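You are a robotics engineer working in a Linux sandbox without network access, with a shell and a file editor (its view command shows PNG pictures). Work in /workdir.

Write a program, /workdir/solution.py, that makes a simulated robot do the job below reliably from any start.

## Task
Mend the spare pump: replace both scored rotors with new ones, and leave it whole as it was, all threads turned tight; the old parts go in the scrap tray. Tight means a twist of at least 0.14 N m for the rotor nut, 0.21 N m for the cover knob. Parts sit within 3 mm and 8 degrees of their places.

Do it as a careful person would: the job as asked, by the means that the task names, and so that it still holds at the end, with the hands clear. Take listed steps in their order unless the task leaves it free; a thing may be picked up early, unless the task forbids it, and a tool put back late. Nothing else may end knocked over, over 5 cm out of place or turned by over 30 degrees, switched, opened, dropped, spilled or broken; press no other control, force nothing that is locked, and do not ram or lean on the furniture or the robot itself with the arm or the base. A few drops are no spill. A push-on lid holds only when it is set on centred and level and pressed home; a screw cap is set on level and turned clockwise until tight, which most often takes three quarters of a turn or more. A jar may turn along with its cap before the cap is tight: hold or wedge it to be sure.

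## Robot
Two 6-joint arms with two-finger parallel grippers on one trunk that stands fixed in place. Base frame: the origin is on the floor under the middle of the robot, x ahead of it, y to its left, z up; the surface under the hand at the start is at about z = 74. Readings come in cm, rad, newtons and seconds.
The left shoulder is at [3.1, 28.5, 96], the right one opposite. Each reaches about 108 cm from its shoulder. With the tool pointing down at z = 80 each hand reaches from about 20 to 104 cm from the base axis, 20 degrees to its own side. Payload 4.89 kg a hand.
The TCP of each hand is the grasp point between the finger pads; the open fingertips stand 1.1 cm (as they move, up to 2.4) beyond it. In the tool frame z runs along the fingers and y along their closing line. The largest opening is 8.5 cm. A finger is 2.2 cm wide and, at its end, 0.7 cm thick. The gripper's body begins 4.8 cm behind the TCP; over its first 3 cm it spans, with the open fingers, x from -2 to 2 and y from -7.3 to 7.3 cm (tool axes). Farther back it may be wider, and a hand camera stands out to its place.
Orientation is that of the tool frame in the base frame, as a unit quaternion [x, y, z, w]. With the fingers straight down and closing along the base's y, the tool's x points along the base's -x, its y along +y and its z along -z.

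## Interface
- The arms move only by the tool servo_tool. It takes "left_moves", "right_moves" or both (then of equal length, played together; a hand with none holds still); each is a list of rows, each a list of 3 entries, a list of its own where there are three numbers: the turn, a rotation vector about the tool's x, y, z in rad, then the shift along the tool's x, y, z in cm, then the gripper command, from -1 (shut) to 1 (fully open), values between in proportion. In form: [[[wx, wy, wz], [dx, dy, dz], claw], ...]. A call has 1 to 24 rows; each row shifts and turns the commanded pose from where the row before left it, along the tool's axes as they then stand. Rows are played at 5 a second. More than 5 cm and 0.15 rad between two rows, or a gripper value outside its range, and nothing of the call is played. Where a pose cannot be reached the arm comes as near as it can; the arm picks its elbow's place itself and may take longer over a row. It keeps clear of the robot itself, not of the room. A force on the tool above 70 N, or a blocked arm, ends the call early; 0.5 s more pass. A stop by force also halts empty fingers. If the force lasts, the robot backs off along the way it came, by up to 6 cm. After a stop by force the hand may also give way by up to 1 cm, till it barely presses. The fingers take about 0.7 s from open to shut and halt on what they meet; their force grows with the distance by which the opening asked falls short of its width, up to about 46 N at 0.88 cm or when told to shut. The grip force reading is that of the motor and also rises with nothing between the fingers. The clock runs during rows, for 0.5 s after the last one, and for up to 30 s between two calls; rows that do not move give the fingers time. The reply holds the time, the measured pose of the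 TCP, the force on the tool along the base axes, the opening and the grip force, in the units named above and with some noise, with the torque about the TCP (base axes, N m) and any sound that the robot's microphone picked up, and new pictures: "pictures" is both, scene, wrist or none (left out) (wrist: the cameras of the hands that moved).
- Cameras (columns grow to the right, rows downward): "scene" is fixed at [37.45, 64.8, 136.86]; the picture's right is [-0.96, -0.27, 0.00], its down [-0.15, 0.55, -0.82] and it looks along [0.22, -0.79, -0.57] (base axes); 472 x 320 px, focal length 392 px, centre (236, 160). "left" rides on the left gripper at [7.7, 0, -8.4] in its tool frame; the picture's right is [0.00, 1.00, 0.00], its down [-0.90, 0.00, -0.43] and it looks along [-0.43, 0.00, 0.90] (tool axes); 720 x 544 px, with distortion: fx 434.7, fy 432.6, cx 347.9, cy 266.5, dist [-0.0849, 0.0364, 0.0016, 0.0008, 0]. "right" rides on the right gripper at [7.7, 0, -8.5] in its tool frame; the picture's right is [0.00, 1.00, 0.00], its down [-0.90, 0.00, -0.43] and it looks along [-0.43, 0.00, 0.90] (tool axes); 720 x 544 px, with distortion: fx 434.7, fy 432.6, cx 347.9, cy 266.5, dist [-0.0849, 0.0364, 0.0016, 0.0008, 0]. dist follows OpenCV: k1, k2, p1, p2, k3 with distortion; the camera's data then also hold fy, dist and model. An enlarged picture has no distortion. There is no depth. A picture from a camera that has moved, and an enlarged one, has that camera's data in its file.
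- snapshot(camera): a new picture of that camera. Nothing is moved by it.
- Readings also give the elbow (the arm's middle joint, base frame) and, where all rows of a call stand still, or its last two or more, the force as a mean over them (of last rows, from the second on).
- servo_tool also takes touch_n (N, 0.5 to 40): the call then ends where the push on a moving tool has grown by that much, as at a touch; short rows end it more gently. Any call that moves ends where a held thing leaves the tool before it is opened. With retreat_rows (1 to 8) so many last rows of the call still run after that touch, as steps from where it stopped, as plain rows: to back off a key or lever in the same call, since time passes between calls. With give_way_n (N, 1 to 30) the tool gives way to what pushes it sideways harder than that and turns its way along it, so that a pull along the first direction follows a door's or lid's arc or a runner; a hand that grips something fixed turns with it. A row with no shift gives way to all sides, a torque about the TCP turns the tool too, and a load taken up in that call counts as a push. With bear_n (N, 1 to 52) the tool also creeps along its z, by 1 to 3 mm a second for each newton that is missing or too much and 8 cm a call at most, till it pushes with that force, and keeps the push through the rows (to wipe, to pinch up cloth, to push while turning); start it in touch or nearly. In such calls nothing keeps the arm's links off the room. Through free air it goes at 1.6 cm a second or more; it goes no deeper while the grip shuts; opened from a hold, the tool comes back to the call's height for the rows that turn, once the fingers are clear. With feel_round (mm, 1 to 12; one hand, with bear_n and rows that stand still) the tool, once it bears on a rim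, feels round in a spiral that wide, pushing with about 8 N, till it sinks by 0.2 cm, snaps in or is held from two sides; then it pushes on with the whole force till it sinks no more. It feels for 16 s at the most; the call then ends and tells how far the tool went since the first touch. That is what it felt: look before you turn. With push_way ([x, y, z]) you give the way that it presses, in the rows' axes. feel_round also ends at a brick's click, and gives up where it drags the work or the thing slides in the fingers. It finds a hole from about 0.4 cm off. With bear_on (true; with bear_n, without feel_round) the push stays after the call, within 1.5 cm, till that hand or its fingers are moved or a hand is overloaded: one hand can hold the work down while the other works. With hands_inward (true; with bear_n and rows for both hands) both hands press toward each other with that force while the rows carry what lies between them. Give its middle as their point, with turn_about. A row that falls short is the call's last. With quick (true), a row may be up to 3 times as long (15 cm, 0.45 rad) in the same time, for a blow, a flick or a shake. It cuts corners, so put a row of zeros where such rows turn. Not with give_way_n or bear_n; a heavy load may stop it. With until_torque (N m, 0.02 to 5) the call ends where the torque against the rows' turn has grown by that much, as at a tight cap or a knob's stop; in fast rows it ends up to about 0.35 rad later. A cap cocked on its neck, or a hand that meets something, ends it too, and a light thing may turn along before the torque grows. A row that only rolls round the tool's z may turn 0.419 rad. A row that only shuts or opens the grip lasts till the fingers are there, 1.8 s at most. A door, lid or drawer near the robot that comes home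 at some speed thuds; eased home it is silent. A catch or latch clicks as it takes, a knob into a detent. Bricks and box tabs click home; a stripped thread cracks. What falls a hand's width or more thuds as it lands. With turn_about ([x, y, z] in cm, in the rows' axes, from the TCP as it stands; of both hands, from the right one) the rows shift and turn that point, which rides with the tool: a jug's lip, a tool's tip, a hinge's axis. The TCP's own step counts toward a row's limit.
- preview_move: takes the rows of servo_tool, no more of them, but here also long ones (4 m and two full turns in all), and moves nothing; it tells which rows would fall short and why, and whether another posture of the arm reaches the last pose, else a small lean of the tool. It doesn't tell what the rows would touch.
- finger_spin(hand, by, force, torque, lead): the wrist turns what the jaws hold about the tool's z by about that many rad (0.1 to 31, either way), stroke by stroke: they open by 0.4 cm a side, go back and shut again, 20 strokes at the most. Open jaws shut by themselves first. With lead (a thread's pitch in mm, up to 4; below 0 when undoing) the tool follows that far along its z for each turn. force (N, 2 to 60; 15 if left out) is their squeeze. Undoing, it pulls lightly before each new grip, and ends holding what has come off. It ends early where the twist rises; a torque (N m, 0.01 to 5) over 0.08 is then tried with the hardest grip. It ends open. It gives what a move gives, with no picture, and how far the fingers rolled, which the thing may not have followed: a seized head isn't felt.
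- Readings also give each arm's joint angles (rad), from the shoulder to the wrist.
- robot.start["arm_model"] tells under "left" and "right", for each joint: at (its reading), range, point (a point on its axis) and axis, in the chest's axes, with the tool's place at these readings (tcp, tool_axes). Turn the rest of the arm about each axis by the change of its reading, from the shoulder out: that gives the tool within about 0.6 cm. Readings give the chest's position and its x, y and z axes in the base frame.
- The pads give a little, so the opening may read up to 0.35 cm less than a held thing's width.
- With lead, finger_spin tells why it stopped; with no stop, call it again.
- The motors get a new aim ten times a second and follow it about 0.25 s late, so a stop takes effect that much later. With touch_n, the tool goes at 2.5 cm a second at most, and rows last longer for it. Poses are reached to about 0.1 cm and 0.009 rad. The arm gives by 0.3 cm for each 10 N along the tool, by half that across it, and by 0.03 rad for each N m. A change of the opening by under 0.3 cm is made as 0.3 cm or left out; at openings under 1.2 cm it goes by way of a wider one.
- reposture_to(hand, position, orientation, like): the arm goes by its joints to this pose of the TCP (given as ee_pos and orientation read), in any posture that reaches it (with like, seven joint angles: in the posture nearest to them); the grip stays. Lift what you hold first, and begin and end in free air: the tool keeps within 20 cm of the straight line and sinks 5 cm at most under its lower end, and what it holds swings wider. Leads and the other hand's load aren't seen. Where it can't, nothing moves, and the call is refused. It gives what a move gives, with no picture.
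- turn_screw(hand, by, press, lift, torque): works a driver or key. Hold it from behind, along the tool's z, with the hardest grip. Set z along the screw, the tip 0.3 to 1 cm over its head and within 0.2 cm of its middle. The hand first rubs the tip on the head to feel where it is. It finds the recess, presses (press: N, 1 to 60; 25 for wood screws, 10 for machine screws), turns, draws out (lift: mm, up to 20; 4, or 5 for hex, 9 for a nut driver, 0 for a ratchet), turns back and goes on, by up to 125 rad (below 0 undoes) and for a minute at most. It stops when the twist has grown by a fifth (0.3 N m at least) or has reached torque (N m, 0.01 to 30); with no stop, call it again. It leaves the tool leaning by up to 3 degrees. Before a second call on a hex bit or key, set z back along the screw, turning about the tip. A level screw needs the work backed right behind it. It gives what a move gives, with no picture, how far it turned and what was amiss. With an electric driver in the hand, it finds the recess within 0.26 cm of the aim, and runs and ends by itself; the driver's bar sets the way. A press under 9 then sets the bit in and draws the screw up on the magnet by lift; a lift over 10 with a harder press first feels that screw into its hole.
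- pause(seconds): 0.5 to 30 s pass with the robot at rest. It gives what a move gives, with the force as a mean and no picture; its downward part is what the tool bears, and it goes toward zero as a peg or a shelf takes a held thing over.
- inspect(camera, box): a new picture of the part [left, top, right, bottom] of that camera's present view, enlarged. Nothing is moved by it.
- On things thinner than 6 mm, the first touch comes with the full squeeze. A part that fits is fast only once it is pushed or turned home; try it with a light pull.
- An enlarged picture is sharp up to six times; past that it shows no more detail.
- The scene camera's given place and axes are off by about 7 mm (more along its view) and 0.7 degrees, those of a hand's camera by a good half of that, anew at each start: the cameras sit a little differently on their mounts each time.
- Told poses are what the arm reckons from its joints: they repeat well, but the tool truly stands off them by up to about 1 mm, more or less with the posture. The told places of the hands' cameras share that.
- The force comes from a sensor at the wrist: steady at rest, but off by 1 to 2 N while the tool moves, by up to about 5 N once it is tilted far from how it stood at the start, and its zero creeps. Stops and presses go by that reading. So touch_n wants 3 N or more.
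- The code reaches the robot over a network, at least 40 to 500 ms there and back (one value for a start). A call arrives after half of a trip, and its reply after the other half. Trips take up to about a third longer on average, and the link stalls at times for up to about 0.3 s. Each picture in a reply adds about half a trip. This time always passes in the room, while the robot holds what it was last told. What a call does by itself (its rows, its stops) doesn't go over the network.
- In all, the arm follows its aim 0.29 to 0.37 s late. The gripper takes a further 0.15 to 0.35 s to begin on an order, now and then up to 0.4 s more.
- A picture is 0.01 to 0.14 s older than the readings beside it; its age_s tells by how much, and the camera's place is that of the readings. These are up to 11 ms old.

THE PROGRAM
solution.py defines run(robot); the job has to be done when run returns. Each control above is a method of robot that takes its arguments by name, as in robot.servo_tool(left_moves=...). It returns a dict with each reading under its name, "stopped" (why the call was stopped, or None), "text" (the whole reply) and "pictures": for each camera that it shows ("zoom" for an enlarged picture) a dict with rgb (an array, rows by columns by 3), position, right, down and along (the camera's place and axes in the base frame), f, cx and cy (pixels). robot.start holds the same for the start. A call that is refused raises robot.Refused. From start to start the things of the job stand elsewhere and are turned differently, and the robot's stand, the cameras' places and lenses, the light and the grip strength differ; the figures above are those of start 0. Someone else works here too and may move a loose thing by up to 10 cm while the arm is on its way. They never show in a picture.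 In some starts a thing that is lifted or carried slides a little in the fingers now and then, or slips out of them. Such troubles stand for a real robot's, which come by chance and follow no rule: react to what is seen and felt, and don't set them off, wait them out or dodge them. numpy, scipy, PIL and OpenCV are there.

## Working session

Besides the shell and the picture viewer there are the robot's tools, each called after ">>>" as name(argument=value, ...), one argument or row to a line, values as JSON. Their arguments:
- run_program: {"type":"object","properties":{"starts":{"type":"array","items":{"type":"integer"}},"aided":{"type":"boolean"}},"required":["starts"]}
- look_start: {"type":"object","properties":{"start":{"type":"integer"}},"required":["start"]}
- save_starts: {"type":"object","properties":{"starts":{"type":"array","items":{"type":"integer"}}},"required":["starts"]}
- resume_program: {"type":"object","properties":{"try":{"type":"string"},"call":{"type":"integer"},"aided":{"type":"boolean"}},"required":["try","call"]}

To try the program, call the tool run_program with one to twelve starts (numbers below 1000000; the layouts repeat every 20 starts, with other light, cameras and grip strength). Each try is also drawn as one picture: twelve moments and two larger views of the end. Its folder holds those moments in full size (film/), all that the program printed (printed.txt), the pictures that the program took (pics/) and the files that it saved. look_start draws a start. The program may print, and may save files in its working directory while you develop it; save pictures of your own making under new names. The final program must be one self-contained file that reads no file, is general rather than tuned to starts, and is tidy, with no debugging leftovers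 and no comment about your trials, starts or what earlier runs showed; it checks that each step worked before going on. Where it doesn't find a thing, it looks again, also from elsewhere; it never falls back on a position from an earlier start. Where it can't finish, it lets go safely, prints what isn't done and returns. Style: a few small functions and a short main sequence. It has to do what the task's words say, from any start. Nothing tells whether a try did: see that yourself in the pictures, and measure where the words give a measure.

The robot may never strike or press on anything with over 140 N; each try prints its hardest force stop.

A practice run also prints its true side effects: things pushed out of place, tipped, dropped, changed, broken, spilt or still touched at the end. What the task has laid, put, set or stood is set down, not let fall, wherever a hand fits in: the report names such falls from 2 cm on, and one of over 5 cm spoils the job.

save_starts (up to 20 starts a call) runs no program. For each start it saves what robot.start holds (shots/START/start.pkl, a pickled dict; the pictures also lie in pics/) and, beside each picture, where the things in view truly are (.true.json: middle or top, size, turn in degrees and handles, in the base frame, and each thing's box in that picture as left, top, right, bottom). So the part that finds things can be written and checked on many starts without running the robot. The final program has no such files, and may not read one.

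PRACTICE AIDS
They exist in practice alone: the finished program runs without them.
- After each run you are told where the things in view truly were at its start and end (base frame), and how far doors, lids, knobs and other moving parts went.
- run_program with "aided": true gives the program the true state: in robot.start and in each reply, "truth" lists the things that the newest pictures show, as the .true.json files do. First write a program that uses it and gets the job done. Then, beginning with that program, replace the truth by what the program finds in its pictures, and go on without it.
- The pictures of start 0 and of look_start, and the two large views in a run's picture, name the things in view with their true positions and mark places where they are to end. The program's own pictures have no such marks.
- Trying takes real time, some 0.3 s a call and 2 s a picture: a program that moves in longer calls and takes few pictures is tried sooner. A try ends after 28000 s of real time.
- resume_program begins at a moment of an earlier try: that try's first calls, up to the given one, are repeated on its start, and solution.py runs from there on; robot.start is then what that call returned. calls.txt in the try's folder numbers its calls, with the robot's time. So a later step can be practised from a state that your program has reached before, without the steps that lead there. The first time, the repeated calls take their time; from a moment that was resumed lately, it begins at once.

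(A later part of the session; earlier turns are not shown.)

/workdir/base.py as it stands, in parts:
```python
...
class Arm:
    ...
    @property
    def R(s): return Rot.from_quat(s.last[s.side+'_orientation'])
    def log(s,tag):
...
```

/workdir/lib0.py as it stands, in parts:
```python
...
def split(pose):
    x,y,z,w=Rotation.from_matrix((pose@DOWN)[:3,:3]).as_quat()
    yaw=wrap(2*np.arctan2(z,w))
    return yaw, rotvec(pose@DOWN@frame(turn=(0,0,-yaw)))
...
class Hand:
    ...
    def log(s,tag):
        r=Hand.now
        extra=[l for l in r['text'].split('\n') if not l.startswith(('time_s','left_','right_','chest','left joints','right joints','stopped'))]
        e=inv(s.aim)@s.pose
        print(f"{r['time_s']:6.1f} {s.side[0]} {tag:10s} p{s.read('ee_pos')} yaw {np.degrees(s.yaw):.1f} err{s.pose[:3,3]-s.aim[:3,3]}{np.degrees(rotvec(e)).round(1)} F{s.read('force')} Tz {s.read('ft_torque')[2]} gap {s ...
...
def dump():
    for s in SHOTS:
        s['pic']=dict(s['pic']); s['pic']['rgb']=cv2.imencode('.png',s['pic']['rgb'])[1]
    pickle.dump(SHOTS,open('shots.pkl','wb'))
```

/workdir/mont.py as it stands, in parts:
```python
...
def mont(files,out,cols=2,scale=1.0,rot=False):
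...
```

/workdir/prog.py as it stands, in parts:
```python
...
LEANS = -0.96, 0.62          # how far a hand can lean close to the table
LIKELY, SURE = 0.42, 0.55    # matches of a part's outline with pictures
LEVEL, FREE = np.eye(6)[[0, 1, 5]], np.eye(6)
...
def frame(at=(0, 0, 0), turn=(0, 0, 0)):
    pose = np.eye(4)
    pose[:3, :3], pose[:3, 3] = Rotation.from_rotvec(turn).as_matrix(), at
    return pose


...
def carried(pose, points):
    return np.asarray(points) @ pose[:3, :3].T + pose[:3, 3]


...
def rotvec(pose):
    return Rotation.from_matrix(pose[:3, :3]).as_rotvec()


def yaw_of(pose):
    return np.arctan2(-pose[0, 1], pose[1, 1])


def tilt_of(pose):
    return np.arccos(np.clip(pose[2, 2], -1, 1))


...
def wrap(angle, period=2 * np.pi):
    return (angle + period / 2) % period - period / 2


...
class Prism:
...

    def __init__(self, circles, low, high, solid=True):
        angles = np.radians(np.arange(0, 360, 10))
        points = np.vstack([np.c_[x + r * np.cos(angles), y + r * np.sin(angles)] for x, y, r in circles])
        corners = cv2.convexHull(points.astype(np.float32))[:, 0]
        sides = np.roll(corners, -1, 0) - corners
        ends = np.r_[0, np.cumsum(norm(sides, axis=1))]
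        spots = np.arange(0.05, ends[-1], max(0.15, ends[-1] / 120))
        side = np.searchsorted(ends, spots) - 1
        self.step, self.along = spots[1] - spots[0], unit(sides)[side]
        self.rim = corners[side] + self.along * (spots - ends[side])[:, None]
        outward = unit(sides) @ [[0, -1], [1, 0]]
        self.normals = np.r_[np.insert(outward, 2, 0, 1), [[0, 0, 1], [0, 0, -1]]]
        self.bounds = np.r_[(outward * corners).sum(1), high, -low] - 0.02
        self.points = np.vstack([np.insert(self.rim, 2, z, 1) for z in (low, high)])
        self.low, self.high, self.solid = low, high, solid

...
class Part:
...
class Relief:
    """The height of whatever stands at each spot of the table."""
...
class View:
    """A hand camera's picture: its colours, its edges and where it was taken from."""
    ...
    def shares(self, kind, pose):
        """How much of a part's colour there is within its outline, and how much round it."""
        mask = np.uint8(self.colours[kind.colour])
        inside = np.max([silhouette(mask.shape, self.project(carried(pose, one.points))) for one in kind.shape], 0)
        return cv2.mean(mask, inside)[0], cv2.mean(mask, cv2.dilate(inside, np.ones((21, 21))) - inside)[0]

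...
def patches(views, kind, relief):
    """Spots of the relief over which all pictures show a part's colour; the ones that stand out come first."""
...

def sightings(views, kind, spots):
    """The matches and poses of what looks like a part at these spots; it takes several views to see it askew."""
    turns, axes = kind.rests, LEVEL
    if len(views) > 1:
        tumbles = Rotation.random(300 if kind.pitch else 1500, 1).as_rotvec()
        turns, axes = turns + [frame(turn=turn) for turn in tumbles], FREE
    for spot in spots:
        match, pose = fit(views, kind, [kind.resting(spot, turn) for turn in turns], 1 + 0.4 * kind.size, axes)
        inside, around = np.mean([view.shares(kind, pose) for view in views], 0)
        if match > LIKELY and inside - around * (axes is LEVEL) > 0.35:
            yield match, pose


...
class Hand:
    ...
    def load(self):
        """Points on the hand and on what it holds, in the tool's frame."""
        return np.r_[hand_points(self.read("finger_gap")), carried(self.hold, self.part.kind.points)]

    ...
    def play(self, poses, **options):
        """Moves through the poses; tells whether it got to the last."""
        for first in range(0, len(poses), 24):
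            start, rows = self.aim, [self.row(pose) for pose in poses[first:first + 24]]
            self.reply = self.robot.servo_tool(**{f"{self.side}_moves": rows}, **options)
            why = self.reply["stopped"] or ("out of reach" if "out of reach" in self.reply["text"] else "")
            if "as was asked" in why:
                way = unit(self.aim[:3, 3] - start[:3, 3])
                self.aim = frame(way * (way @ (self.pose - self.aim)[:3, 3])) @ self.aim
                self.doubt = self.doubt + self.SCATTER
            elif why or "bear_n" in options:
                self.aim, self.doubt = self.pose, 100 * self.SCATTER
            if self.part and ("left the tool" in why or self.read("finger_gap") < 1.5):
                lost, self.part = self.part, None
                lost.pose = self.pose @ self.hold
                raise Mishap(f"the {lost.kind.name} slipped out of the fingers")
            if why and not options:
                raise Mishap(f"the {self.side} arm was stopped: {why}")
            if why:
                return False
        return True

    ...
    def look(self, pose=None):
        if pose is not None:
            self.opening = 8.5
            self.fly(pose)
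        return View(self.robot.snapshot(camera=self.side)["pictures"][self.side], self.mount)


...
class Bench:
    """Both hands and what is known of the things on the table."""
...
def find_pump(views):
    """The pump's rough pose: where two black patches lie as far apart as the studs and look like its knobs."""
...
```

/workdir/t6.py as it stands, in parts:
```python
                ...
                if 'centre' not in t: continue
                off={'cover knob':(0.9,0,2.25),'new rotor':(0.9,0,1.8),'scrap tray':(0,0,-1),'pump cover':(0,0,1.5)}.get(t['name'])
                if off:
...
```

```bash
               key=lambda goal: awkwardness(hand, relief, goal, points) + 4 * abs(goal[0, 2])
               + 0.4 * abs(hand.wrist(goal) - hand.wrist(hand.aim)))
    carry(bench, hand, goal)
    hand.lower(goal, 4, 0.6, 1.5)
    part.pose = hand.pose @ hand.hold
    hand.let_go()


def park(bench, hand, *takers):
    """Sets the held part down on a free spot which some other hands reach too."""
    kind = hand.part.kind
    room = max(6, kind.size + 2) + 3 * abs(righting(kind, hand.hold)[0])
    set_down(bench, hand, [bench.free_spot(hand.part, [hand, *takers], room)])


def fetch(bench, hand, part):
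    """Ends with a part held upright in this hand, wherever and however it lay."""
    for _ in range(8):
        bench.find(hand, part)
        taker = bench.reaching(part, hand)
        pick(bench, taker, part)
        if taker is hand and (part.kind is OLD or hand.hold[2, 2] < -0.999):
            return
        park(bench, taker, hand)
    raise Mishap(f"the {part.kind.name} can't be stood upright")


# ---------------------------------------------------------------- threads

def wound(hand, part, way):
    """The grasp on a threaded part from which a whole stroke can be made, clockwise if way is 1."""
    return grasp(part, hand.heading(part.pose) + way * STROKE / 2)[0]


def stroke(hand, part, way, **options):
    """Grips and makes one stroke along the thread; tells whether it got to its end."""
    lead, hand.opening = part.kind.pitch / 2 / np.pi, 0
    part.pose = raised(part.pose, -way * STROKE * lead)
    turns = np.linspace(0, way * STROKE, 16)
    return hand.play([hand.aim @ frame((0, 0, turn * lead), (0, 0, turn)) for turn in turns], **options)


def wind_back(hand, part, way):
    hand.opening = part.kind.width + 1
    hand.go(hand.aim, wound(hand, part, way))


def comes_off(hand):
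    """Pulls lightly at the gripped part; tells whether it follows."""
    height = hand.pose[2, 3]
    hand.play([raised(hand.aim, 0.28)] * 2)
    return hand.pose[2, 3] - height > 0.17


def unscrew(hand, part):
    seat = hand.pump @ part.seat
    part.pose = raised(seat, np.clip(part.pose[2, 3] - seat[2, 3], 0, 1.6))
    grip(hand, part, wound(hand, part, -1), part.kind.width)
    for _ in range(12):
        stroke(hand, part, -1)
        if comes_off(hand):
            part.pose = raised(part.pose, 0.28)
            return
        wind_back(hand, part, -1)
    raise Mishap(f"the {part.kind.name} doesn't come off")


def tighten(hand, part):
    """Turns a part that has run down its thread on, bit by bit, till the twist is well over what is asked."""
    most = 0
    for _ in range(3):
        wind_back(hand, part, 0.3)
        slack = hand.read("ft_torque")[2]
        hand.jaws(0)
        for _ in range(16):
            hand.play([hand.aim @ frame(turn=(0, 0, 0.06))] * 3)
            most = max(most, hand.read("ft_torque")[2] - slack)
            if most > 1.45 * part.kind.tight:
                return
        if most > 1.2 * part.kind.tight:
            return
    raise Mishap(f"the {part.kind.name} doesn't get tight")


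def screw_on(hand, part, seat):
    """Runs the held part, which rests on its stud, down the thread and tightens it."""
    part.pose = raised(seat, 0.75)
    stroke(hand, part, 1, until_torque=0.1)
    if comes_off(hand):
        raise Mishap(f"the {part.kind.name}'s thread didn't catch")
    hand.part = None
    for strokes in range(2, 13):
        wind_back(hand, part, 1)
        if not stroke(hand, part, 1, until_torque=0.1):
            break
    if not 4 < strokes < 12:
        raise Mishap(f"the {part.kind.name} doesn't run down its thread as it should")
    part.pose = seat
    tighten(hand, part)


# ---------------------------------------------------------------- the steps

def get_bearings(bench, _):
    """Finds the pump, the new rotors, the tray and whatever else lies about."""
    for aside in 0, 5, -4:
        views = bench.survey(aside)
        pump = find_pump(views)
        if pump is not None:
            break
    else:
        raise Mishap("the pump isn't to be seen")
    for hand in bench.hands[::-1]:
        calibrate(bench.use(hand), pump)
    for part in bench.knobs + [bench.cover] + bench.nuts + bench.old:
        part.pose, part.seated = hand.pump @ part.seat, True
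    for part in [bench.tray] + bench.new:
        for aside in 5, -4, None:
            bench.search(views, part)
            if part.pose is not None:
                break
            if aside is None:
                raise Mishap(f"a {part.kind.name} isn't to be seen")
            views = bench.survey(aside)
    known = cv2.dilate(np.uint8(bench.relief(hand).heights > hand.table + 0.2), np.ones((41, 41)))
    bare = np.any([view.shows("table", Relief(TABLE).points) for view in views], 0)
    bench.clutter = 3 * ~(bare | (known > 0))


def take_off(bench, part):
    """Takes a part off the pump and sees that it has come to lie on the table."""
    hand = bench.nearest(bench.hands[0].pump @ part.seat)
    for _ in range(4):
        bench.find(hand, part)
        if part.kind.bottom(part.pose) < hand.table + 0.3:
            return
        taker = bench.reaching(part, hand)
        pick(bench, taker, part)
        park(bench, taker, hand)
    raise Mishap(f"the {part.kind.name} doesn't stay on the table")


def note_shafts(bench, _):
    """Reads off the old rotors how the shafts are turned."""
    hand = bench.use(bench.nearest(bench.tray.pose))
    for old, new in zip(bench.old, bench.new):
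        seat = hand.pump @ old.seat
        match, seen = fit([hand.look(tool(seat[:3, 3]))], OLD, [seat @ turn for turn in OLD.rests[:24]], 0.3)
        if match < LIKELY:
            raise Mishap("a scored rotor isn't to be seen on its shaft")
        old.seat = new.seat = turned(old.seat, (0, 0, yaw_of(seen) - yaw_of(seat)))
        old.pose = hand.pump @ old.seat


def scrap(bench, part):
    """Lays an old rotor in the tray and sees that it is there."""
    hand, tray = bench.nearest(bench.tray.pose), bench.tray
    bench.find(hand, tray)
    fetch(bench, hand, part)
    set_down(bench, hand, [carried(tray.pose, (0, y, 0.4)) for y in (3.8, -3.8)])
    bench.find(hand, tray)
    bench.find(hand, part)
    if (np.abs(carried(inv(tray.pose) @ part.pose, OLD.points)) > (7.4, 8.4, 5)).any():
        raise Mishap("the scored rotor isn't in the tray")


def put_on(bench, part):
    """Brings a part to its seat, feels that it goes home, and screws it tight if it has a thread."""
    kind, seat = part.kind, bench.hands[0].pump @ part.seat
    hand = bench.nearest(seat, part.pose) if kind is NEW else bench.nearest(seat)
    fetch(bench, hand, part)
    seat = hand.pump @ part.seat
    wrist = STROKE / 2 if kind.pitch else wrap(hand.wrist(seat @ inv(hand.hold)), np.pi)
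    goal = tool((0, 0, 0), hand.heading(seat) + wrist)
    goal = frame(seat[:3, 3] + (0, 0, 0.75 if kind.pitch else 0) - carried(goal, hand.hold[:3, 3])) @ goal
    carry(bench, hand, goal)
    if hand.lower(goal, 4, 1.3, 0.6) > 0.4:
        hand.play([hand.aim] * 5, bear_n=10, feel_round=4)
        if hand.pose[2, 3] > goal[2, 3] + 0.4:
            raise Mishap(f"the {kind.name} doesn't go on")
    if kind.pitch:
        screw_on(hand, part, seat)
    part.pose, part.seated = seat, True
    hand.let_go()


def draw_back(bench):
    """Sets down whatever is held and takes the hands up."""
    for hand in bench.hands:
        if hand.part:
            park(bench, hand)
        elif hand.aim[2, 3] < hand.table + CRUISE - 1:
            hand.let_go()


def persist(bench, step, part=None):
    """Tries a step till it works, each time from how things then are; tells whether it did."""
    for _ in range(8):
        try:
            draw_back(bench)
            step(bench, part)
            return True
        except (Mishap, bench.hands[0].robot.Refused) as mishap:
            print(f"Mishap: {mishap}.")
            if part:
                part.seated = False
    return False


def hands_clear(bench, _):
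    bench.use(None)


def run(robot):
    bench = Bench(robot)
    steps = ([(get_bearings, None)] + [(take_off, part) for part in bench.knobs + [bench.cover] + bench.nuts]
             + [(note_shafts, None)] + [(scrap, part) for part in bench.old]
             + [(put_on, part) for part in bench.new + bench.nuts + [bench.cover] + bench.knobs])
    while steps and persist(bench, *steps[0]):
        steps.pop(0)
    persist(bench, hands_clear)
    for step, part in steps:
        print("Not done:", step.__name__.replace("_", " "), f"({part.kind.name})" if part else "")
EOF
python -c "import prog; print(prog.KNOB.size, prog.NUT.size, prog.NEW.size, prog.COVER.size, prog.TRAY.size, len(prog.NEW.rests))"; awk 'length>120{print FILENAME": "FNR}' prog.py; wc -l prog.py
```

```text
2.6712539825554313 1.2690939556354974 3.6006601879979394 8.032389154546483 11.011612560819646 96
931 prog.py
```

```bash
cd /workdir && cat > dev.py <<'EOF'
"""Practice wrapper: logs everything prog.py does into log.txt; prints only a short digest."""
import sys, inspect, pickle, traceback, builtins, time, os, resource
import numpy as np, cv2
import prog as P
np.set_printoptions(precision=2,suppress=True,linewidth=220,legacy='1.25')
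LOG=open('log.txt','w'); DIG=[]; S=dict(n=0,t=0,truth=[],bench=None,hook=None,tag='',truths={})
NAME={'cover':'pump cover'}
def log(*a): builtins.print(*a,file=LOG,flush=True)
def dig(*a):
    s=f"[{S['n']} {S['t']:.0f}s] "+' '.join(map(str,a)); DIG.append(s); log('##',s)
P.print=dig
def chain():
    f=inspect.currentframe(); c=[]
    while f:
        if f.f_code.co_filename.endswith('prog.py') and f.f_code.co_name not in('run','persist','play','<listcomp>','<genexpr>'): c.append(f.f_code.co_name)
        f=f.f_back
    return '>'.join(c[::-1][-3:])
def ps(p): return f"{p[:3,3]} y{np.degrees(P.yaw_of(p)):.1f} t{np.degrees(P.tilt_of(p)):.1f}"
def true_of(kind,pose):
    T=[t for t in S['truth'] if t['name']==NAME.get(kind.name,kind.name) and 'centre' in t]
    if not T: return ''
    mid=P.carried(pose,kind.middle)
    t=min(T,key=lambda t:np.linalg.norm(t['centre']-mid))
    return f"| d{mid-t['centre']} dy{np.degrees(P.wrap(P.yaw_of(pose)+np.pi/2*(kind.shape is P.LOBES)-np.radians(t['yaw']),np.pi)) if not kind.pitch else 0:.0f} T{t['tilt']}"
class Robot:
    def __init__(s,r): s.r=r; s.start=r.start; s.Refused=r.Refused
    def __getattr__(s,name):
        def call(**kw):
            if S['hook']: kw=S['hook'](name,kw) or kw
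            r=getattr(s.r,name)(**kw); S['n']+=1; S['t']=r.get('time_s',S['t'])
            if r.get('truth'):
                S['truth']=r['truth']
                if name=='snapshot': S['truths'][S['n']]=r['truth']
            if name=='servo_tool':
                side='left' if 'left_moves' in kw else 'right'
                p=P.frame(r[side+'_ee_pos'],P.Rotation.from_quat(r[side+'_orientation']).as_rotvec())
                h=[h for h in S['bench'].hands if h.side==side][0]
                o={k:v for k,v in kw.items() if not k.endswith('moves') and k!='pictures'}
                extra=[l[:150] for l in r['text'].split('\n') if not l.startswith(('time_s','left_','right_','chest','left joints','right joints','stopped'))]
                log(f"{S['n']:3d} {S['t']:6.1f} {side[0]} {chain()} x{len(kw[side+'_moves'])} {p[:3,3]} y{np.degrees(P.yaw_of(p)):.1f} t{180-np.degrees(P.tilt_of(p)):.1f} e{p[:3,3]-h.aim[:3,3]} F{np.array(r[side+'_force'])} Tz{r[side+'_ft_torque'][2]} g{r[side+'_finger_gap']} w{r[side+'_joint angles'][6]:.2f}",o or '',(r['stopped'] or '')[15:110],extra or '')
            else: log(f"{S['n']:3d} {S['t']:6.1f} {name} {kw if name!='preview_move' else ''} {chain()}")
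            return r
        return call
def wrap_fn(owner,name,after):
    f=getattr(owner,name)
    def g(*a,**k):
        r=f(*a,**k); after(r,*a,**k); return r
    g.__name__=name; setattr(owner,name,g)
def fitlog(r,vs,kind,*a,**k):
    if 'calibrate' in chain() or r[0]<0.3 and 'sightings' in chain(): return
    log(f"      fit{len(vs)} {kind.name} {r[0]:.2f} c{np.mean([v.shares(kind,r[1]) for v in vs],0)} {ps(r[1])} {true_of(kind,r[1])}")
wrap_fn(P,'fit',fitlog)
wrap_fn(P.Bench,'__init__',lambda r,b,*a: S.update(bench=b))
def cal(r,h,*a):
    log('      mount',h.side,h.mount[:3,3].round(3).tolist(),P.rotvec(h.mount).round(5).tolist(),'pump',ps(h.pump))
wrap_fn(P,'calibrate',cal)
def state(b):
    return dict(hands=[{k:v for k,v in h.__dict__.items() if k not in('robot','reply','part')}|dict(part=b.parts.index(h.part) if h.part else None) for h in b.hands],
        parts=[{k:v for k,v in p.__dict__.items() if k!='kind'} for p in b.parts],other={k:np.uint8(v) for k,v in b.__dict__.items() if k=='clutter'})
def restore(b,st):
    for h,d in zip(b.hands,st['hands']): h.__dict__.update(d); h.part=b.parts[d['part']] if d['part'] is not None else None
    for p,d in zip(b.parts,st['parts']): p.__dict__.update(d)
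    b.__dict__.update(st['other'])
STATES={}; FINDS=[]
find0=P.Bench.find
def find(b,h,p):
    if not p.seated: FINDS.append((S['n'],b.parts.index(p),b.hands.index(h),pickle.loads(pickle.dumps(state(b)|dict(other={})))))
    find0(b,h,p)
    if not p.seated: log('      found',p.kind.name,ps(p.pose),true_of(p.kind,p.pose))
P.Bench.find=find
persist0=P.persist
def save(): pickle.dump(STATES,open('states.pkl','wb')); pickle.dump((FINDS,S['truths']),open('finds.pkl','wb'))
def persist(b,step,p=None):
    name=step.__name__+(f' {b.parts.index(p)}' if p else '')
    if S.get('skip'):
        if name!=S['skip']: return True
        S['skip']=None; restore(b,S['state'])
    if S.get('stop')==name: raise SystemExit
    log('=====',name,p.kind.name if p else '','after call',S['n']); STATES[name]=(S['n'],pickle.loads(pickle.dumps(state(b)))); S['tag']=name; save()
    return persist0(b,step,p)
P.persist=persist
def resume(run,name):
    n,S['state']=pickle.load(open(f'/workdir/runs/{run}/states.pkl','rb'))[name]; S['skip']=name; S['n']=n
def run(robot,body=None):
    t=time.process_time()
    try: (body or P.run)(Robot(robot)); dig('END')
    except BaseException as e: log(traceback.format_exc()); dig('EXC in',S['tag'],repr(e)[:200])
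    save()
    builtins.print('\n'.join(d[:170] for d in DIG[-14:]),f'cpu {time.process_time()-t:.0f} mem {resource.getrusage(0).ru_maxrss>>10}')
EOF
cat > t30.py <<'EOF'
import prog as P, sh, numpy as np, glob, time, json, os
np.set_printoptions(precision=2,suppress=True,linewidth=200)
for run in sorted(glob.glob('runs/01[13]_*')):
    run=run[5:]; k=int(run.split('start')[1])
    fs=sorted(glob.glob(f'runs/{run}/pics/*.json')); fs=[f for f in fs if not os.path.basename(f).startswith('000')][:6]
    views=[P.View(sh.pic(run,int(os.path.basename(f)[:3]),os.path.basename(f)[4:-5]),np.eye(4)) for f in fs]
    T={}
    for f in glob.glob(f'shots/{k}/pics/*.true.json'):
        d=json.load(open(f))
        for t in (d if isinstance(d,list) else d['things']): T[(t['name'],str(t.get('centre',t.get('middle'))))]=t
    t0=time.process_time(); pump=P.find_pump(views); print(run,'pump',pump[:3,3],np.degrees(P.yaw_of(pump)).round(1),f'{time.process_time()-t0:.1f}s')
    rel=P.Relief(74,[P.Part(P.PUMP,pose=pump)])
    for kind in P.TRAY,P.NEW:
        t0=time.process_time(); out=[]
        for v in views:
            out+=[f"{m:.2f}@{p[0,3]:.0f},{p[1,3]:.0f},{p[2,3]:.0f}"+(f"t{np.degrees(P.tilt_of(p)):.0f}" if P.tilt_of(p)>.1 else '') for m,p in P.sightings([v],kind,P.patches([v],kind,rel))]
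        print('   ',kind.name,f'{time.process_time()-t0:.1f}s',[k[1] for k in T if k[0]==kind.name],' '.join(out))
EOF
python t30.py
```

```text
011_start1 pump [76.93 -4.59 74.  ] 89.7 4.3s
    scrap tray 1.3s ['None', '[66.5, -29.1, 75.5]'] 
    new rotor 21.0s ['[58.8, 11.4, 75.8]', '[79.7, 14.3, 75.8]'] 0.50@96,-12,76t90 0.60@59,11,74 0.52@71,2,76t90 0.66@80,14,74 0.51@97,1,76t90 0.64@59,11,74 0.61@80,14,74 0.61@80,14,74 0.61@80,14,74 0.57@96,-14,76t90 0.63@59,11,74 0.58@80,14,74
011_start10 pump [81.32 -4.25 74.  ] 89.9 3.9s
    scrap tray 1.8s ['None', '[79.8, -29.9, 75.5]'] 
    new rotor 19.9s ['[92.9, -11.1, 75.8]', '[77.4, 18.3, 75.8]'] 0.69@77,19,74 0.46@76,2,76t90 0.54@99,16,76t90 0.54@99,16,76t90 0.58@77,19,74 0.44@71,-2,76t90 0.63@77,19,74 0.53@77,19,74 0.47@99,-17,76t90
011_start12 pump [71.79 -4.89 74.  ] 90.3 3.9s
    scrap tray 0.6s ['None', '[61.4, -37.4, 75.5]'] 
    new rotor 19.9s ['[82.4, 16.8, 75.8]', '[56.3, -9.2, 75.8]'] 0.68@83,16,74 0.46@95,-13,76t90 0.55@57,-10,74 0.50@76,-13,76t90 0.55@57,-10,74 0.45@71,-7,83t90 0.65@57,-10,74 0.56@88,9,76t90 0.57@56,-9,74 0.56@95,-14,76t90 0.53@87,9,76t90 0.48@96,11,76t90
011_start15 pump [80.75  0.81 74.  ] 90.2 4.2s
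    scrap tray 0.6s ['None', '[79.1, -36.3, 75.5]'] 
    new rotor 19.8s ['[72.0, 2.4, 75.8]', '[75.8, 19.9, 75.8]'] 0.47@75,7,76t90 0.66@75,20,74 0.65@75,20,74 0.50@99,-19,76t90 0.62@75,20,74 0.57@95,13,76t90 0.57@76,20,74 0.69@72,3,74 0.60@75,20,74 0.56@95,13,76t90 0.51@104,-8,76t90
011_start3 pump [75.83  0.82 74.  ] 89.7 4.0s
    scrap tray 1.7s ['None'] 
    new rotor 20.8s ['[87.6, -3.3, 75.8]', '[65.1, -8.3, 75.8]'] 0.57@64,-8,74 0.51@73,7,76t90 0.57@95,22,76t90 0.54@64,-8,74 0.45@73,4,81t90 0.47@69,-1,76t90 0.56@65,-8,74 0.43@109,26,76t90 0.57@66,-8,74 0.55@66,-7,74 0.66@88,-3,74 0.53@99,-7,76t90
011_start7 pump [80.81  1.21 74.  ] 89.8 4.2s
    scrap tray 1.4s ['None', '[69.7, -24.7, 75.5]'] 
    new rotor 21.4s ['[83.7, 28.3, 75.8]', '[66.3, 13.0, 75.8]'] 0.65@66,13,74 0.46@75,7,76t90 0.63@83,29,74 0.60@66,14,74 0.53@66,13,74 0.63@83,28,74 0.55@108,-11,76t90 0.64@67,13,74 0.62@67,13,74 0.56@94,9,76t90
013_start0 pump [70.87  0.12 74.  ] 90.2 4.0s
    scrap tray 2.4s ['None', '[67.4, -28.2, 75.5]'] 0.52@67,-28,74 0.49@66,-29,74 0.52@67,-28,74 0.52@67,-28,74 0.52@67,-28,74 0.72@67,-29,74 0.72@67,-29,74 0.72@67,-29,74 0.72@67,-29,74 0.62@67,-28,74 0.63@67,-29,74
    new rotor 15.8s ['[49.4, 18.1, 75.8]', '[68.9, 14.5, 75.8]'] 0.64@49,18,74 0.52@68,10,76t90 0.63@69,15,74 0.60@49,18,74 0.45@93,-9,76t90 0.68@69,15,74 0.44@111,-33,76t90 0.64@69,15,74 0.50@68,6,76t90 0.45@111,43,76t90 0.64@101,32,76t90 0.48@67,-10,80t90 0.61@68,14,74 0.59@49,18,74 0.45@70,-1,81t90 0.54@92,11,76t90 0.59@88,-17,76t90 0.64@68,14,74 0.55@111,-28,76t90 0.48@65,4,80t90
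013_start10 pump [81.33 -4.26 74.  ] 90.0 4.1s
    scrap tray 2.7s ['None', '[79.8, -29.9, 75.5]'] 0.62@80,-30,74 0.62@80,-31,74 0.61@80,-30,74 0.62@80,-30,74 0.62@80,-30,74 0.62@80,-30,74
    new rotor 19.3s ['[92.9, -11.1, 75.8]', '[77.4, 18.3, 75.8]'] 0.61@77,19,74 0.45@72,-6,76t90 0.44@75,2,76t90 0.66@77,19,74 0.53@99,16,76t90 0.50@98,1,76t90 0.50@98,1,76t90 0.63@77,19,74 0.56@78,2,80t90 0.51@99,17,76t90 0.58@78,-14,76t90 0.48@79,-14,76t90 0.56@99,-24,76t90 0.43@83,-15,76t90 0.59@77,17,74
013_start15 pump [81.17  0.43 74.  ] 90.1 4.0s
    scrap tray 1.6s ['None', '[79.1, -36.3, 75.5]'] 0.59@79,-36,74 0.59@79,-36,74 0.58@79,-36,74 0.57@79,-36,74 0.59@79,-36,74
    new rotor 19.2s ['[72.0, 2.4, 75.8]', '[75.8, 19.9, 75.8]'] 0.53@78,10,76t90 0.63@75,20,74 0.62@71,3,74 0.72@75,20,74 0.65@99,-27,76t90 0.59@75,20,74 0.65@99,-27,76t90 0.57@95,13,76t90 0.50@78,-9,76t90 0.45@100,-29,76t90 0.63@76,20,74
013_start3 pump [76.39  0.69 74.  ] 90.2 4.0s
    scrap tray 3.2s ['None'] 0.66@81,-27,74 0.64@81,-26,74 0.66@81,-27,74 0.66@81,-27,74 0.66@81,-27,74 0.66@81,-27,74 0.51@81,-27,74 0.51@81,-27,74 0.51@81,-27,74 0.42@81,-26,74 0.50@81,-27,74 0.51@81,-27,74
    new rotor 19.3s ['[87.6, -3.3, 75.8]', '[65.1, -8.3, 75.8]'] 0.51@73,10,76t90 0.42@74,-0,81t90 0.52@64,-8,74 0.52@70,7,76t90 0.56@64,-8,74 0.58@95,22,76t90 0.49@65,-8,74 0.42@70,6,80t90 0.46@70,-3,80t90 0.57@65,-8,74 0.45@82,7,76t90 0.47@72,-9,80t90 0.49@74,10,76t90 0.57@65,-8,74 0.53@71,-6,80t90 0.61@96,-18,76t90 0.48@92,5,76t90 0.63@65,-8,74 0.47@70,5,80t90
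013_start4 pump [61.61  0.56 74.  ] 89.9 4.1s
    scrap tray 1.9s ['None', '[70.6, -35.3, 75.5]'] 0.57@70,-35,74 0.57@70,-35,74 0.57@70,-35,74 0.55@71,-35,74 0.69@71,-36,74 0.69@71,-36,74 0.69@71,-35,74 0.69@71,-36,74 0.69@71,-36,74 0.69@71,-36,74
    new rotor 20.0s ['[50.0, 28.5, 75.8]', '[48.7, 13.2, 75.8]'] 0.67@49,13,74 0.70@50,29,74 0.48@59,10,76t90 0.58@73,20,76t90 0.48@67,7,76t90 0.61@50,29,74 0.55@70,18,76t90 0.45@92,-9,76t90 0.48@56,-6,76t90 0.66@49,13,74 0.51@81,-20,76t90 0.48@98,-2,76t90
013_start6 pump [81.51  0.08 74.  ] 89.8 3.9s
    scrap tray 3.3s ['None', '[75.9, -21.2, 75.5]'] 0.49@76,-22,74 0.49@76,-21,74 0.49@76,-22,74 0.46@74,-22,74 0.49@76,-22,74 0.70@76,-22,74 0.70@76,-22,74 0.64@76,-22,74 0.70@76,-22,74 0.70@76,-22,74 0.70@76,-22,74 0.63@76,-22,74 0.63@76,-22,74 0.63@76,-22,74 0.63@76,-22,74 0.63@76,-22,74 0.63@76,-22,74
    new rotor 18.6s ['[68.5, 14.5, 75.8]', '[92.8, 19.3, 75.8]'] 0.51@78,10,76t90 0.52@68,15,74 0.51@78,10,76t90 0.49@70,-4,76t90 0.64@69,15,74 0.48@100,19,76t90 0.42@75,7,76t90 0.67@69,14,74 0.43@92,19,74 0.49@76,-10,80t90 0.58@69,14,74 0.49@100,-19,76t90 0.43@69,14,74 0.69@69,14,74 0.55@93,19,74
```

```bash
cd /workdir && cat > t31.py <<'EOF'
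import prog as P, sh, numpy as np, glob, os, cv2, mont,sys
run=sys.argv[1]
fs=sorted(glob.glob(f'runs/{run}/pics/*.json')); fs=[f for f in fs if not os.path.basename(f).startswith('000')][:6]
out=[]
for f in fs:
    p=sh.pic(run,int(os.path.basename(f)[:3]),os.path.basename(f)[4:-5]); v=P.View(p,np.eye(4))
    im=cv2.undistort(p['rgb'],v.lens,np.array(p['dist']))[:,:,::-1].copy()
    m=np.uint8(v.colours['steel']); cs,_=cv2.findContours(m,cv2.RETR_LIST,cv2.CHAIN_APPROX_NONE); cv2.drawContours(im,cs,-1,(0,255,0),1)
    out.append(im)
mont.mont(out,'v/a.png',3,0.72,True)
EOF
python t31.py 013_start10; grep "fit new" runs/013_start10/log.txt | head -20
```

```text
      fit new rotor 0.18 c0.35 [39.73 -5.43 75.55] y-96.6 t90.0 | d[-39.46 -23.53  -0.25] dy14 T0
      fit new rotor 0.45 c0.50 [71.66 -6.26 75.55] y-30.5 t90.0 | d[-22.15   3.29  -0.25] dy54 T0
      fit new rotor 0.38 c0.46 [78.68  5.   75.55] y-4.6 t90.0 | d[  1.13 -15.09  -0.25] dy-74 T0
      fit new rotor 0.60 c0.60 [77.31 18.57 74.  ] y70.2 t0.0 | d[-0.09  0.27  0.  ] dy1 T0
      fit new rotor 0.45 c-0.25 [79.42 -3.68 75.55] y-24.1 t90.0 | d[-14.22   5.78  -0.25] dy61 T0
      fit new rotor 0.67 c0.85 [77.36 18.52 74.  ] y69.8 t0.0 | d[-0.04  0.22  0.  ] dy1 T0
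      fit new rotor 0.44 c0.20 [89.93 45.98 75.55] y-146.1 t90.0 | d[11.53 29.17 -0.25] dy-35 T0
      fit new rotor 0.48 c-0.20 [ 92.95 -10.13  75.55] y122.5 t90.0 | d[ 1.57  1.94 -0.25] dy27 T0
      fit new rotor 0.63 c0.73 [77.17 18.62 74.  ] y68.9 t0.0 | d[-0.23  0.32  0.  ] dy-0 T0
      fit new rotor 0.63 c0.25 [ 98.08 -24.16  75.55] y141.2 t90.0 | d[  6.31 -11.66  -0.25] dy46 T0
      fit new rotor 0.16 c0.29 [ 39.98 -25.44  75.55] y-96.1 t90.0 | d[-54.71 -14.15  -0.25] dy-11 T0
      fit new rotor 0.48 c0.45 [69.3   3.3  75.55] y-147.1 t90.0 | d[ -9.08 -13.49  -0.25] dy-36 T0
      fit new rotor 0.60 c0.51 [ 92.35 -11.94  74.  ] y95.9 t0.0 | d[-0.55 -0.84  0.  ] dy1 T0
      fit new rotor 0.59 c0.71 [77.43 17.27 74.  ] y69.4 t0.0 | d[ 0.03 -1.03  0.  ] dy0 T0
      fit new rotor 0.68 c0.38 [102.26  17.93  75.55] y-146.1 t90.0 | d[23.86  1.12 -0.25] dy-35 T0
      fit new rotor 0.18 c0.35 [39.73 -5.43 75.55] y-96.6 t90.0 | d[-39.46 -23.53  -0.25] dy14 T0
      fit new rotor 0.45 c0.50 [71.66 -6.26 75.55] y-30.5 t90.0 | d[-22.15   3.29  -0.25] dy54 T0
      fit new rotor 0.38 c0.46 [78.68  5.   75.55] y-4.6 t90.0 | d[  1.13 -15.09  -0.25] dy-74 T0
      fit new rotor 0.60 c0.60 [77.31 18.57 74.  ] y70.2 t0.0 | d[-0.09  0.27  0.  ] dy1 T0
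      fit new rotor 0.45 c-0.25 [79.42 -3.68 75.55] y-24.1 t90.0 | d[-14.22   5.78  -0.25] dy61 T0
```

View /workdir/v/a.png

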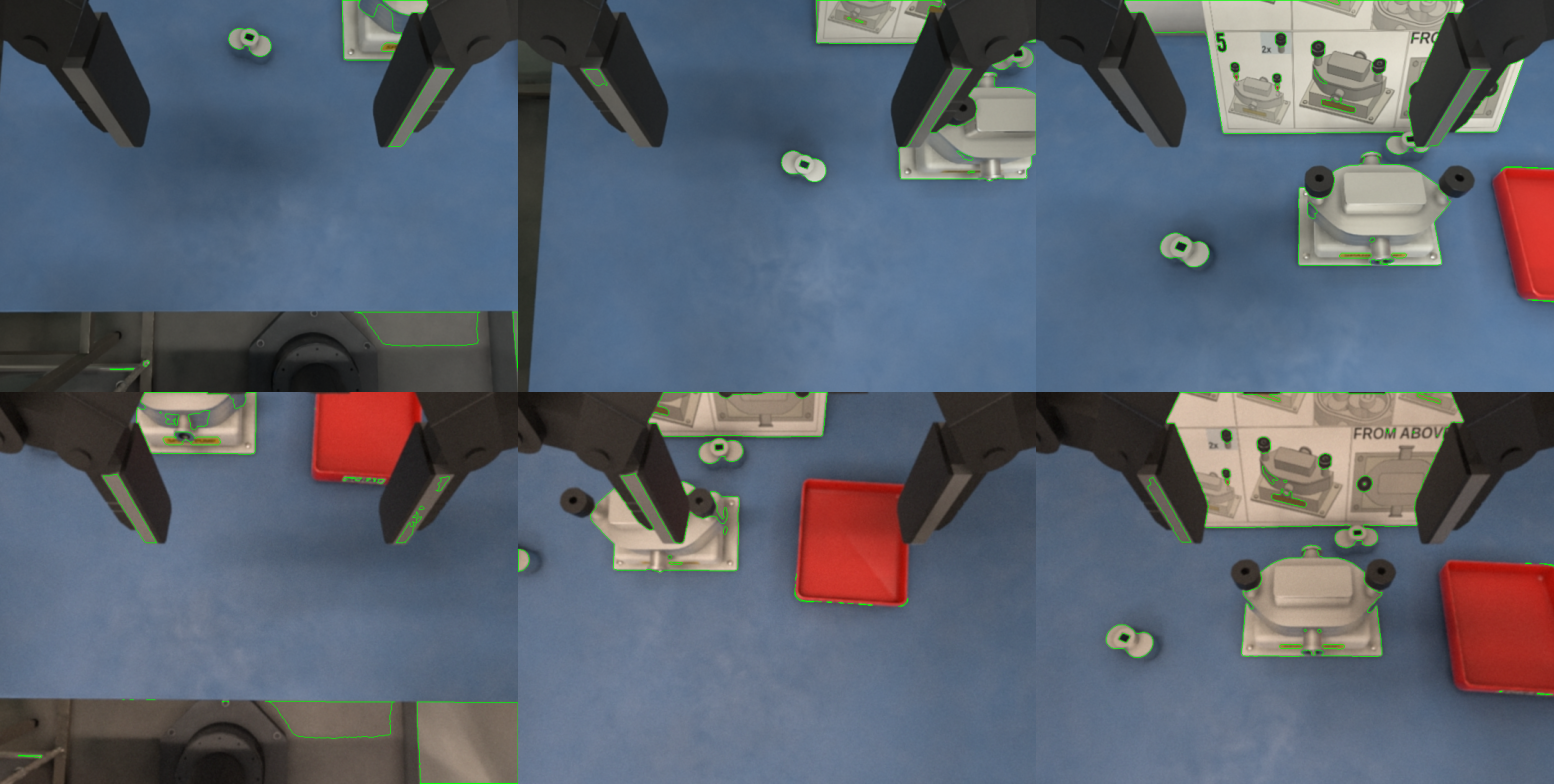

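```bash
cd /workdir && python -c "
import json,glob
for k in range(20):
    T={}
    for f in glob.glob(f'shots/{k}/pics/*.true.json'):
        d=json.load(open(f))
        for t in (d if isinstance(d,list) else d['things']):
            if 'centre' in t or t['name']=='pump leaflet': T[(t['name'],str(t.get('centre')))]=t
    g=lambda n:[t.get('centre') for t in T.values() if t['name']==n]
    L=[{a:b for a,b in t.items() if a not in('name','box')} for t in T.values() if t['name']=='pump leaflet']
    print(k,'cover',g('pump cover'),'new',g('new rotor'),L)
"
```

```text
0 cover [[71.5, 0.5, 83.3]] new [[49.4, 18.1, 75.8], [68.9, 14.5, 75.8]] []
1 cover [[76.5, -4.5, 83.3]] new [[58.8, 11.4, 75.8], [79.7, 14.3, 75.8]] [{'centre': [101.9, 5.2, 87.3], 'size': [42.0, 19.3, 26.5], 'yaw': -91.0, 'tilt': 0, 'foot_top_z': [74.0, 100.5]}]
2 cover [[71.5, 0.5, 83.3]] new [[66.2, 26.8, 75.8], [78.0, 15.6, 75.8]] []
3 cover [[76.5, 0.5, 83.3]] new [[87.6, -3.3, 75.8], [65.1, -8.3, 75.8]] []
4 cover [[61.5, 0.5, 83.3]] new [[50.0, 28.5, 75.8], [48.7, 13.2, 75.8]] [{'centre': [83.4, 2.6, 87.3], 'size': [42.0, 19.3, 26.5], 'yaw': -77.0, 'tilt': 0, 'foot_top_z': [74.0, 100.5]}]
5 cover [[81.5, 0.5, 83.3]] new [[85.4, 19.4, 75.8], [67.1, 7.6, 75.8]] []
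6 cover [[81.5, 0.5, 83.3]] new [[68.5, 14.5, 75.8], [92.8, 19.3, 75.8]] []
7 cover [[81.5, 0.5, 83.3]] new [[83.7, 28.3, 75.8], [66.3, 13.0, 75.8]] []
8 cover [[71.5, -4.5, 83.3]] new [[63.4, 10.1, 75.8], [73.8, 11.6, 75.8]] []
9 cover [[71.5, 0.5, 83.3]] new [[78.3, 16.7, 75.8], [84.6, 30.1, 75.8]] [{'centre': [95.0, -4.1, 87.3], 'size': [42.0, 19.3, 26.5], 'yaw': -87.0, 'tilt': 0, 'foot_top_z': [74.0, 100.5]}]
10 cover [[81.5, -4.5, 83.3]] new [[92.9, -11.1, 75.8], [77.4, 18.3, 75.8]] []
11 cover [[76.5, -4.5, 83.3]] new [[59.5, 17.3, 75.8], [85.4, 16.9, 75.8]] []
12 cover [[71.5, -4.5, 83.3]] new [[82.4, 16.8, 75.8], [56.3, -9.2, 75.8]] []
13 cover [[71.5, -4.5, 83.3]] new [[78.2, 9.7, 75.8], [74.3, 23.8, 75.8]] []
14 cover [[81.5, 0.5, 83.3]] new [[66.3, 0.7, 75.8], [82.6, 23.4, 75.8]] []
15 cover [[81.5, 0.5, 83.3]] new [[72.0, 2.4, 75.8], [75.8, 19.9, 75.8]] []
16 cover [[66.5, 0.5, 83.3]] new [[66.3, 18.1, 75.8], [55.8, 28.0, 75.8]] [{'centre': [89.2, 3.0, 87.3], 'size': [42.0, 19.3, 26.5], 'yaw': -81.0, 'tilt': 0, 'foot_top_z': [74.0, 100.5]}]
17 cover [[81.5, 0.5, 83.3]] new [[74.1, 12.3, 75.8], [84.2, 17.5, 75.8]] []
18 cover [[81.5, 0.5, 83.3]] new [[84.4, 22.8, 75.8], [73.7, 26.2, 75.8]] []
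19 cover [[81.5, 0.5, 83.3]] new [[73.1, 21.5, 75.8], [68.2, 6.5, 75.8]] []
```

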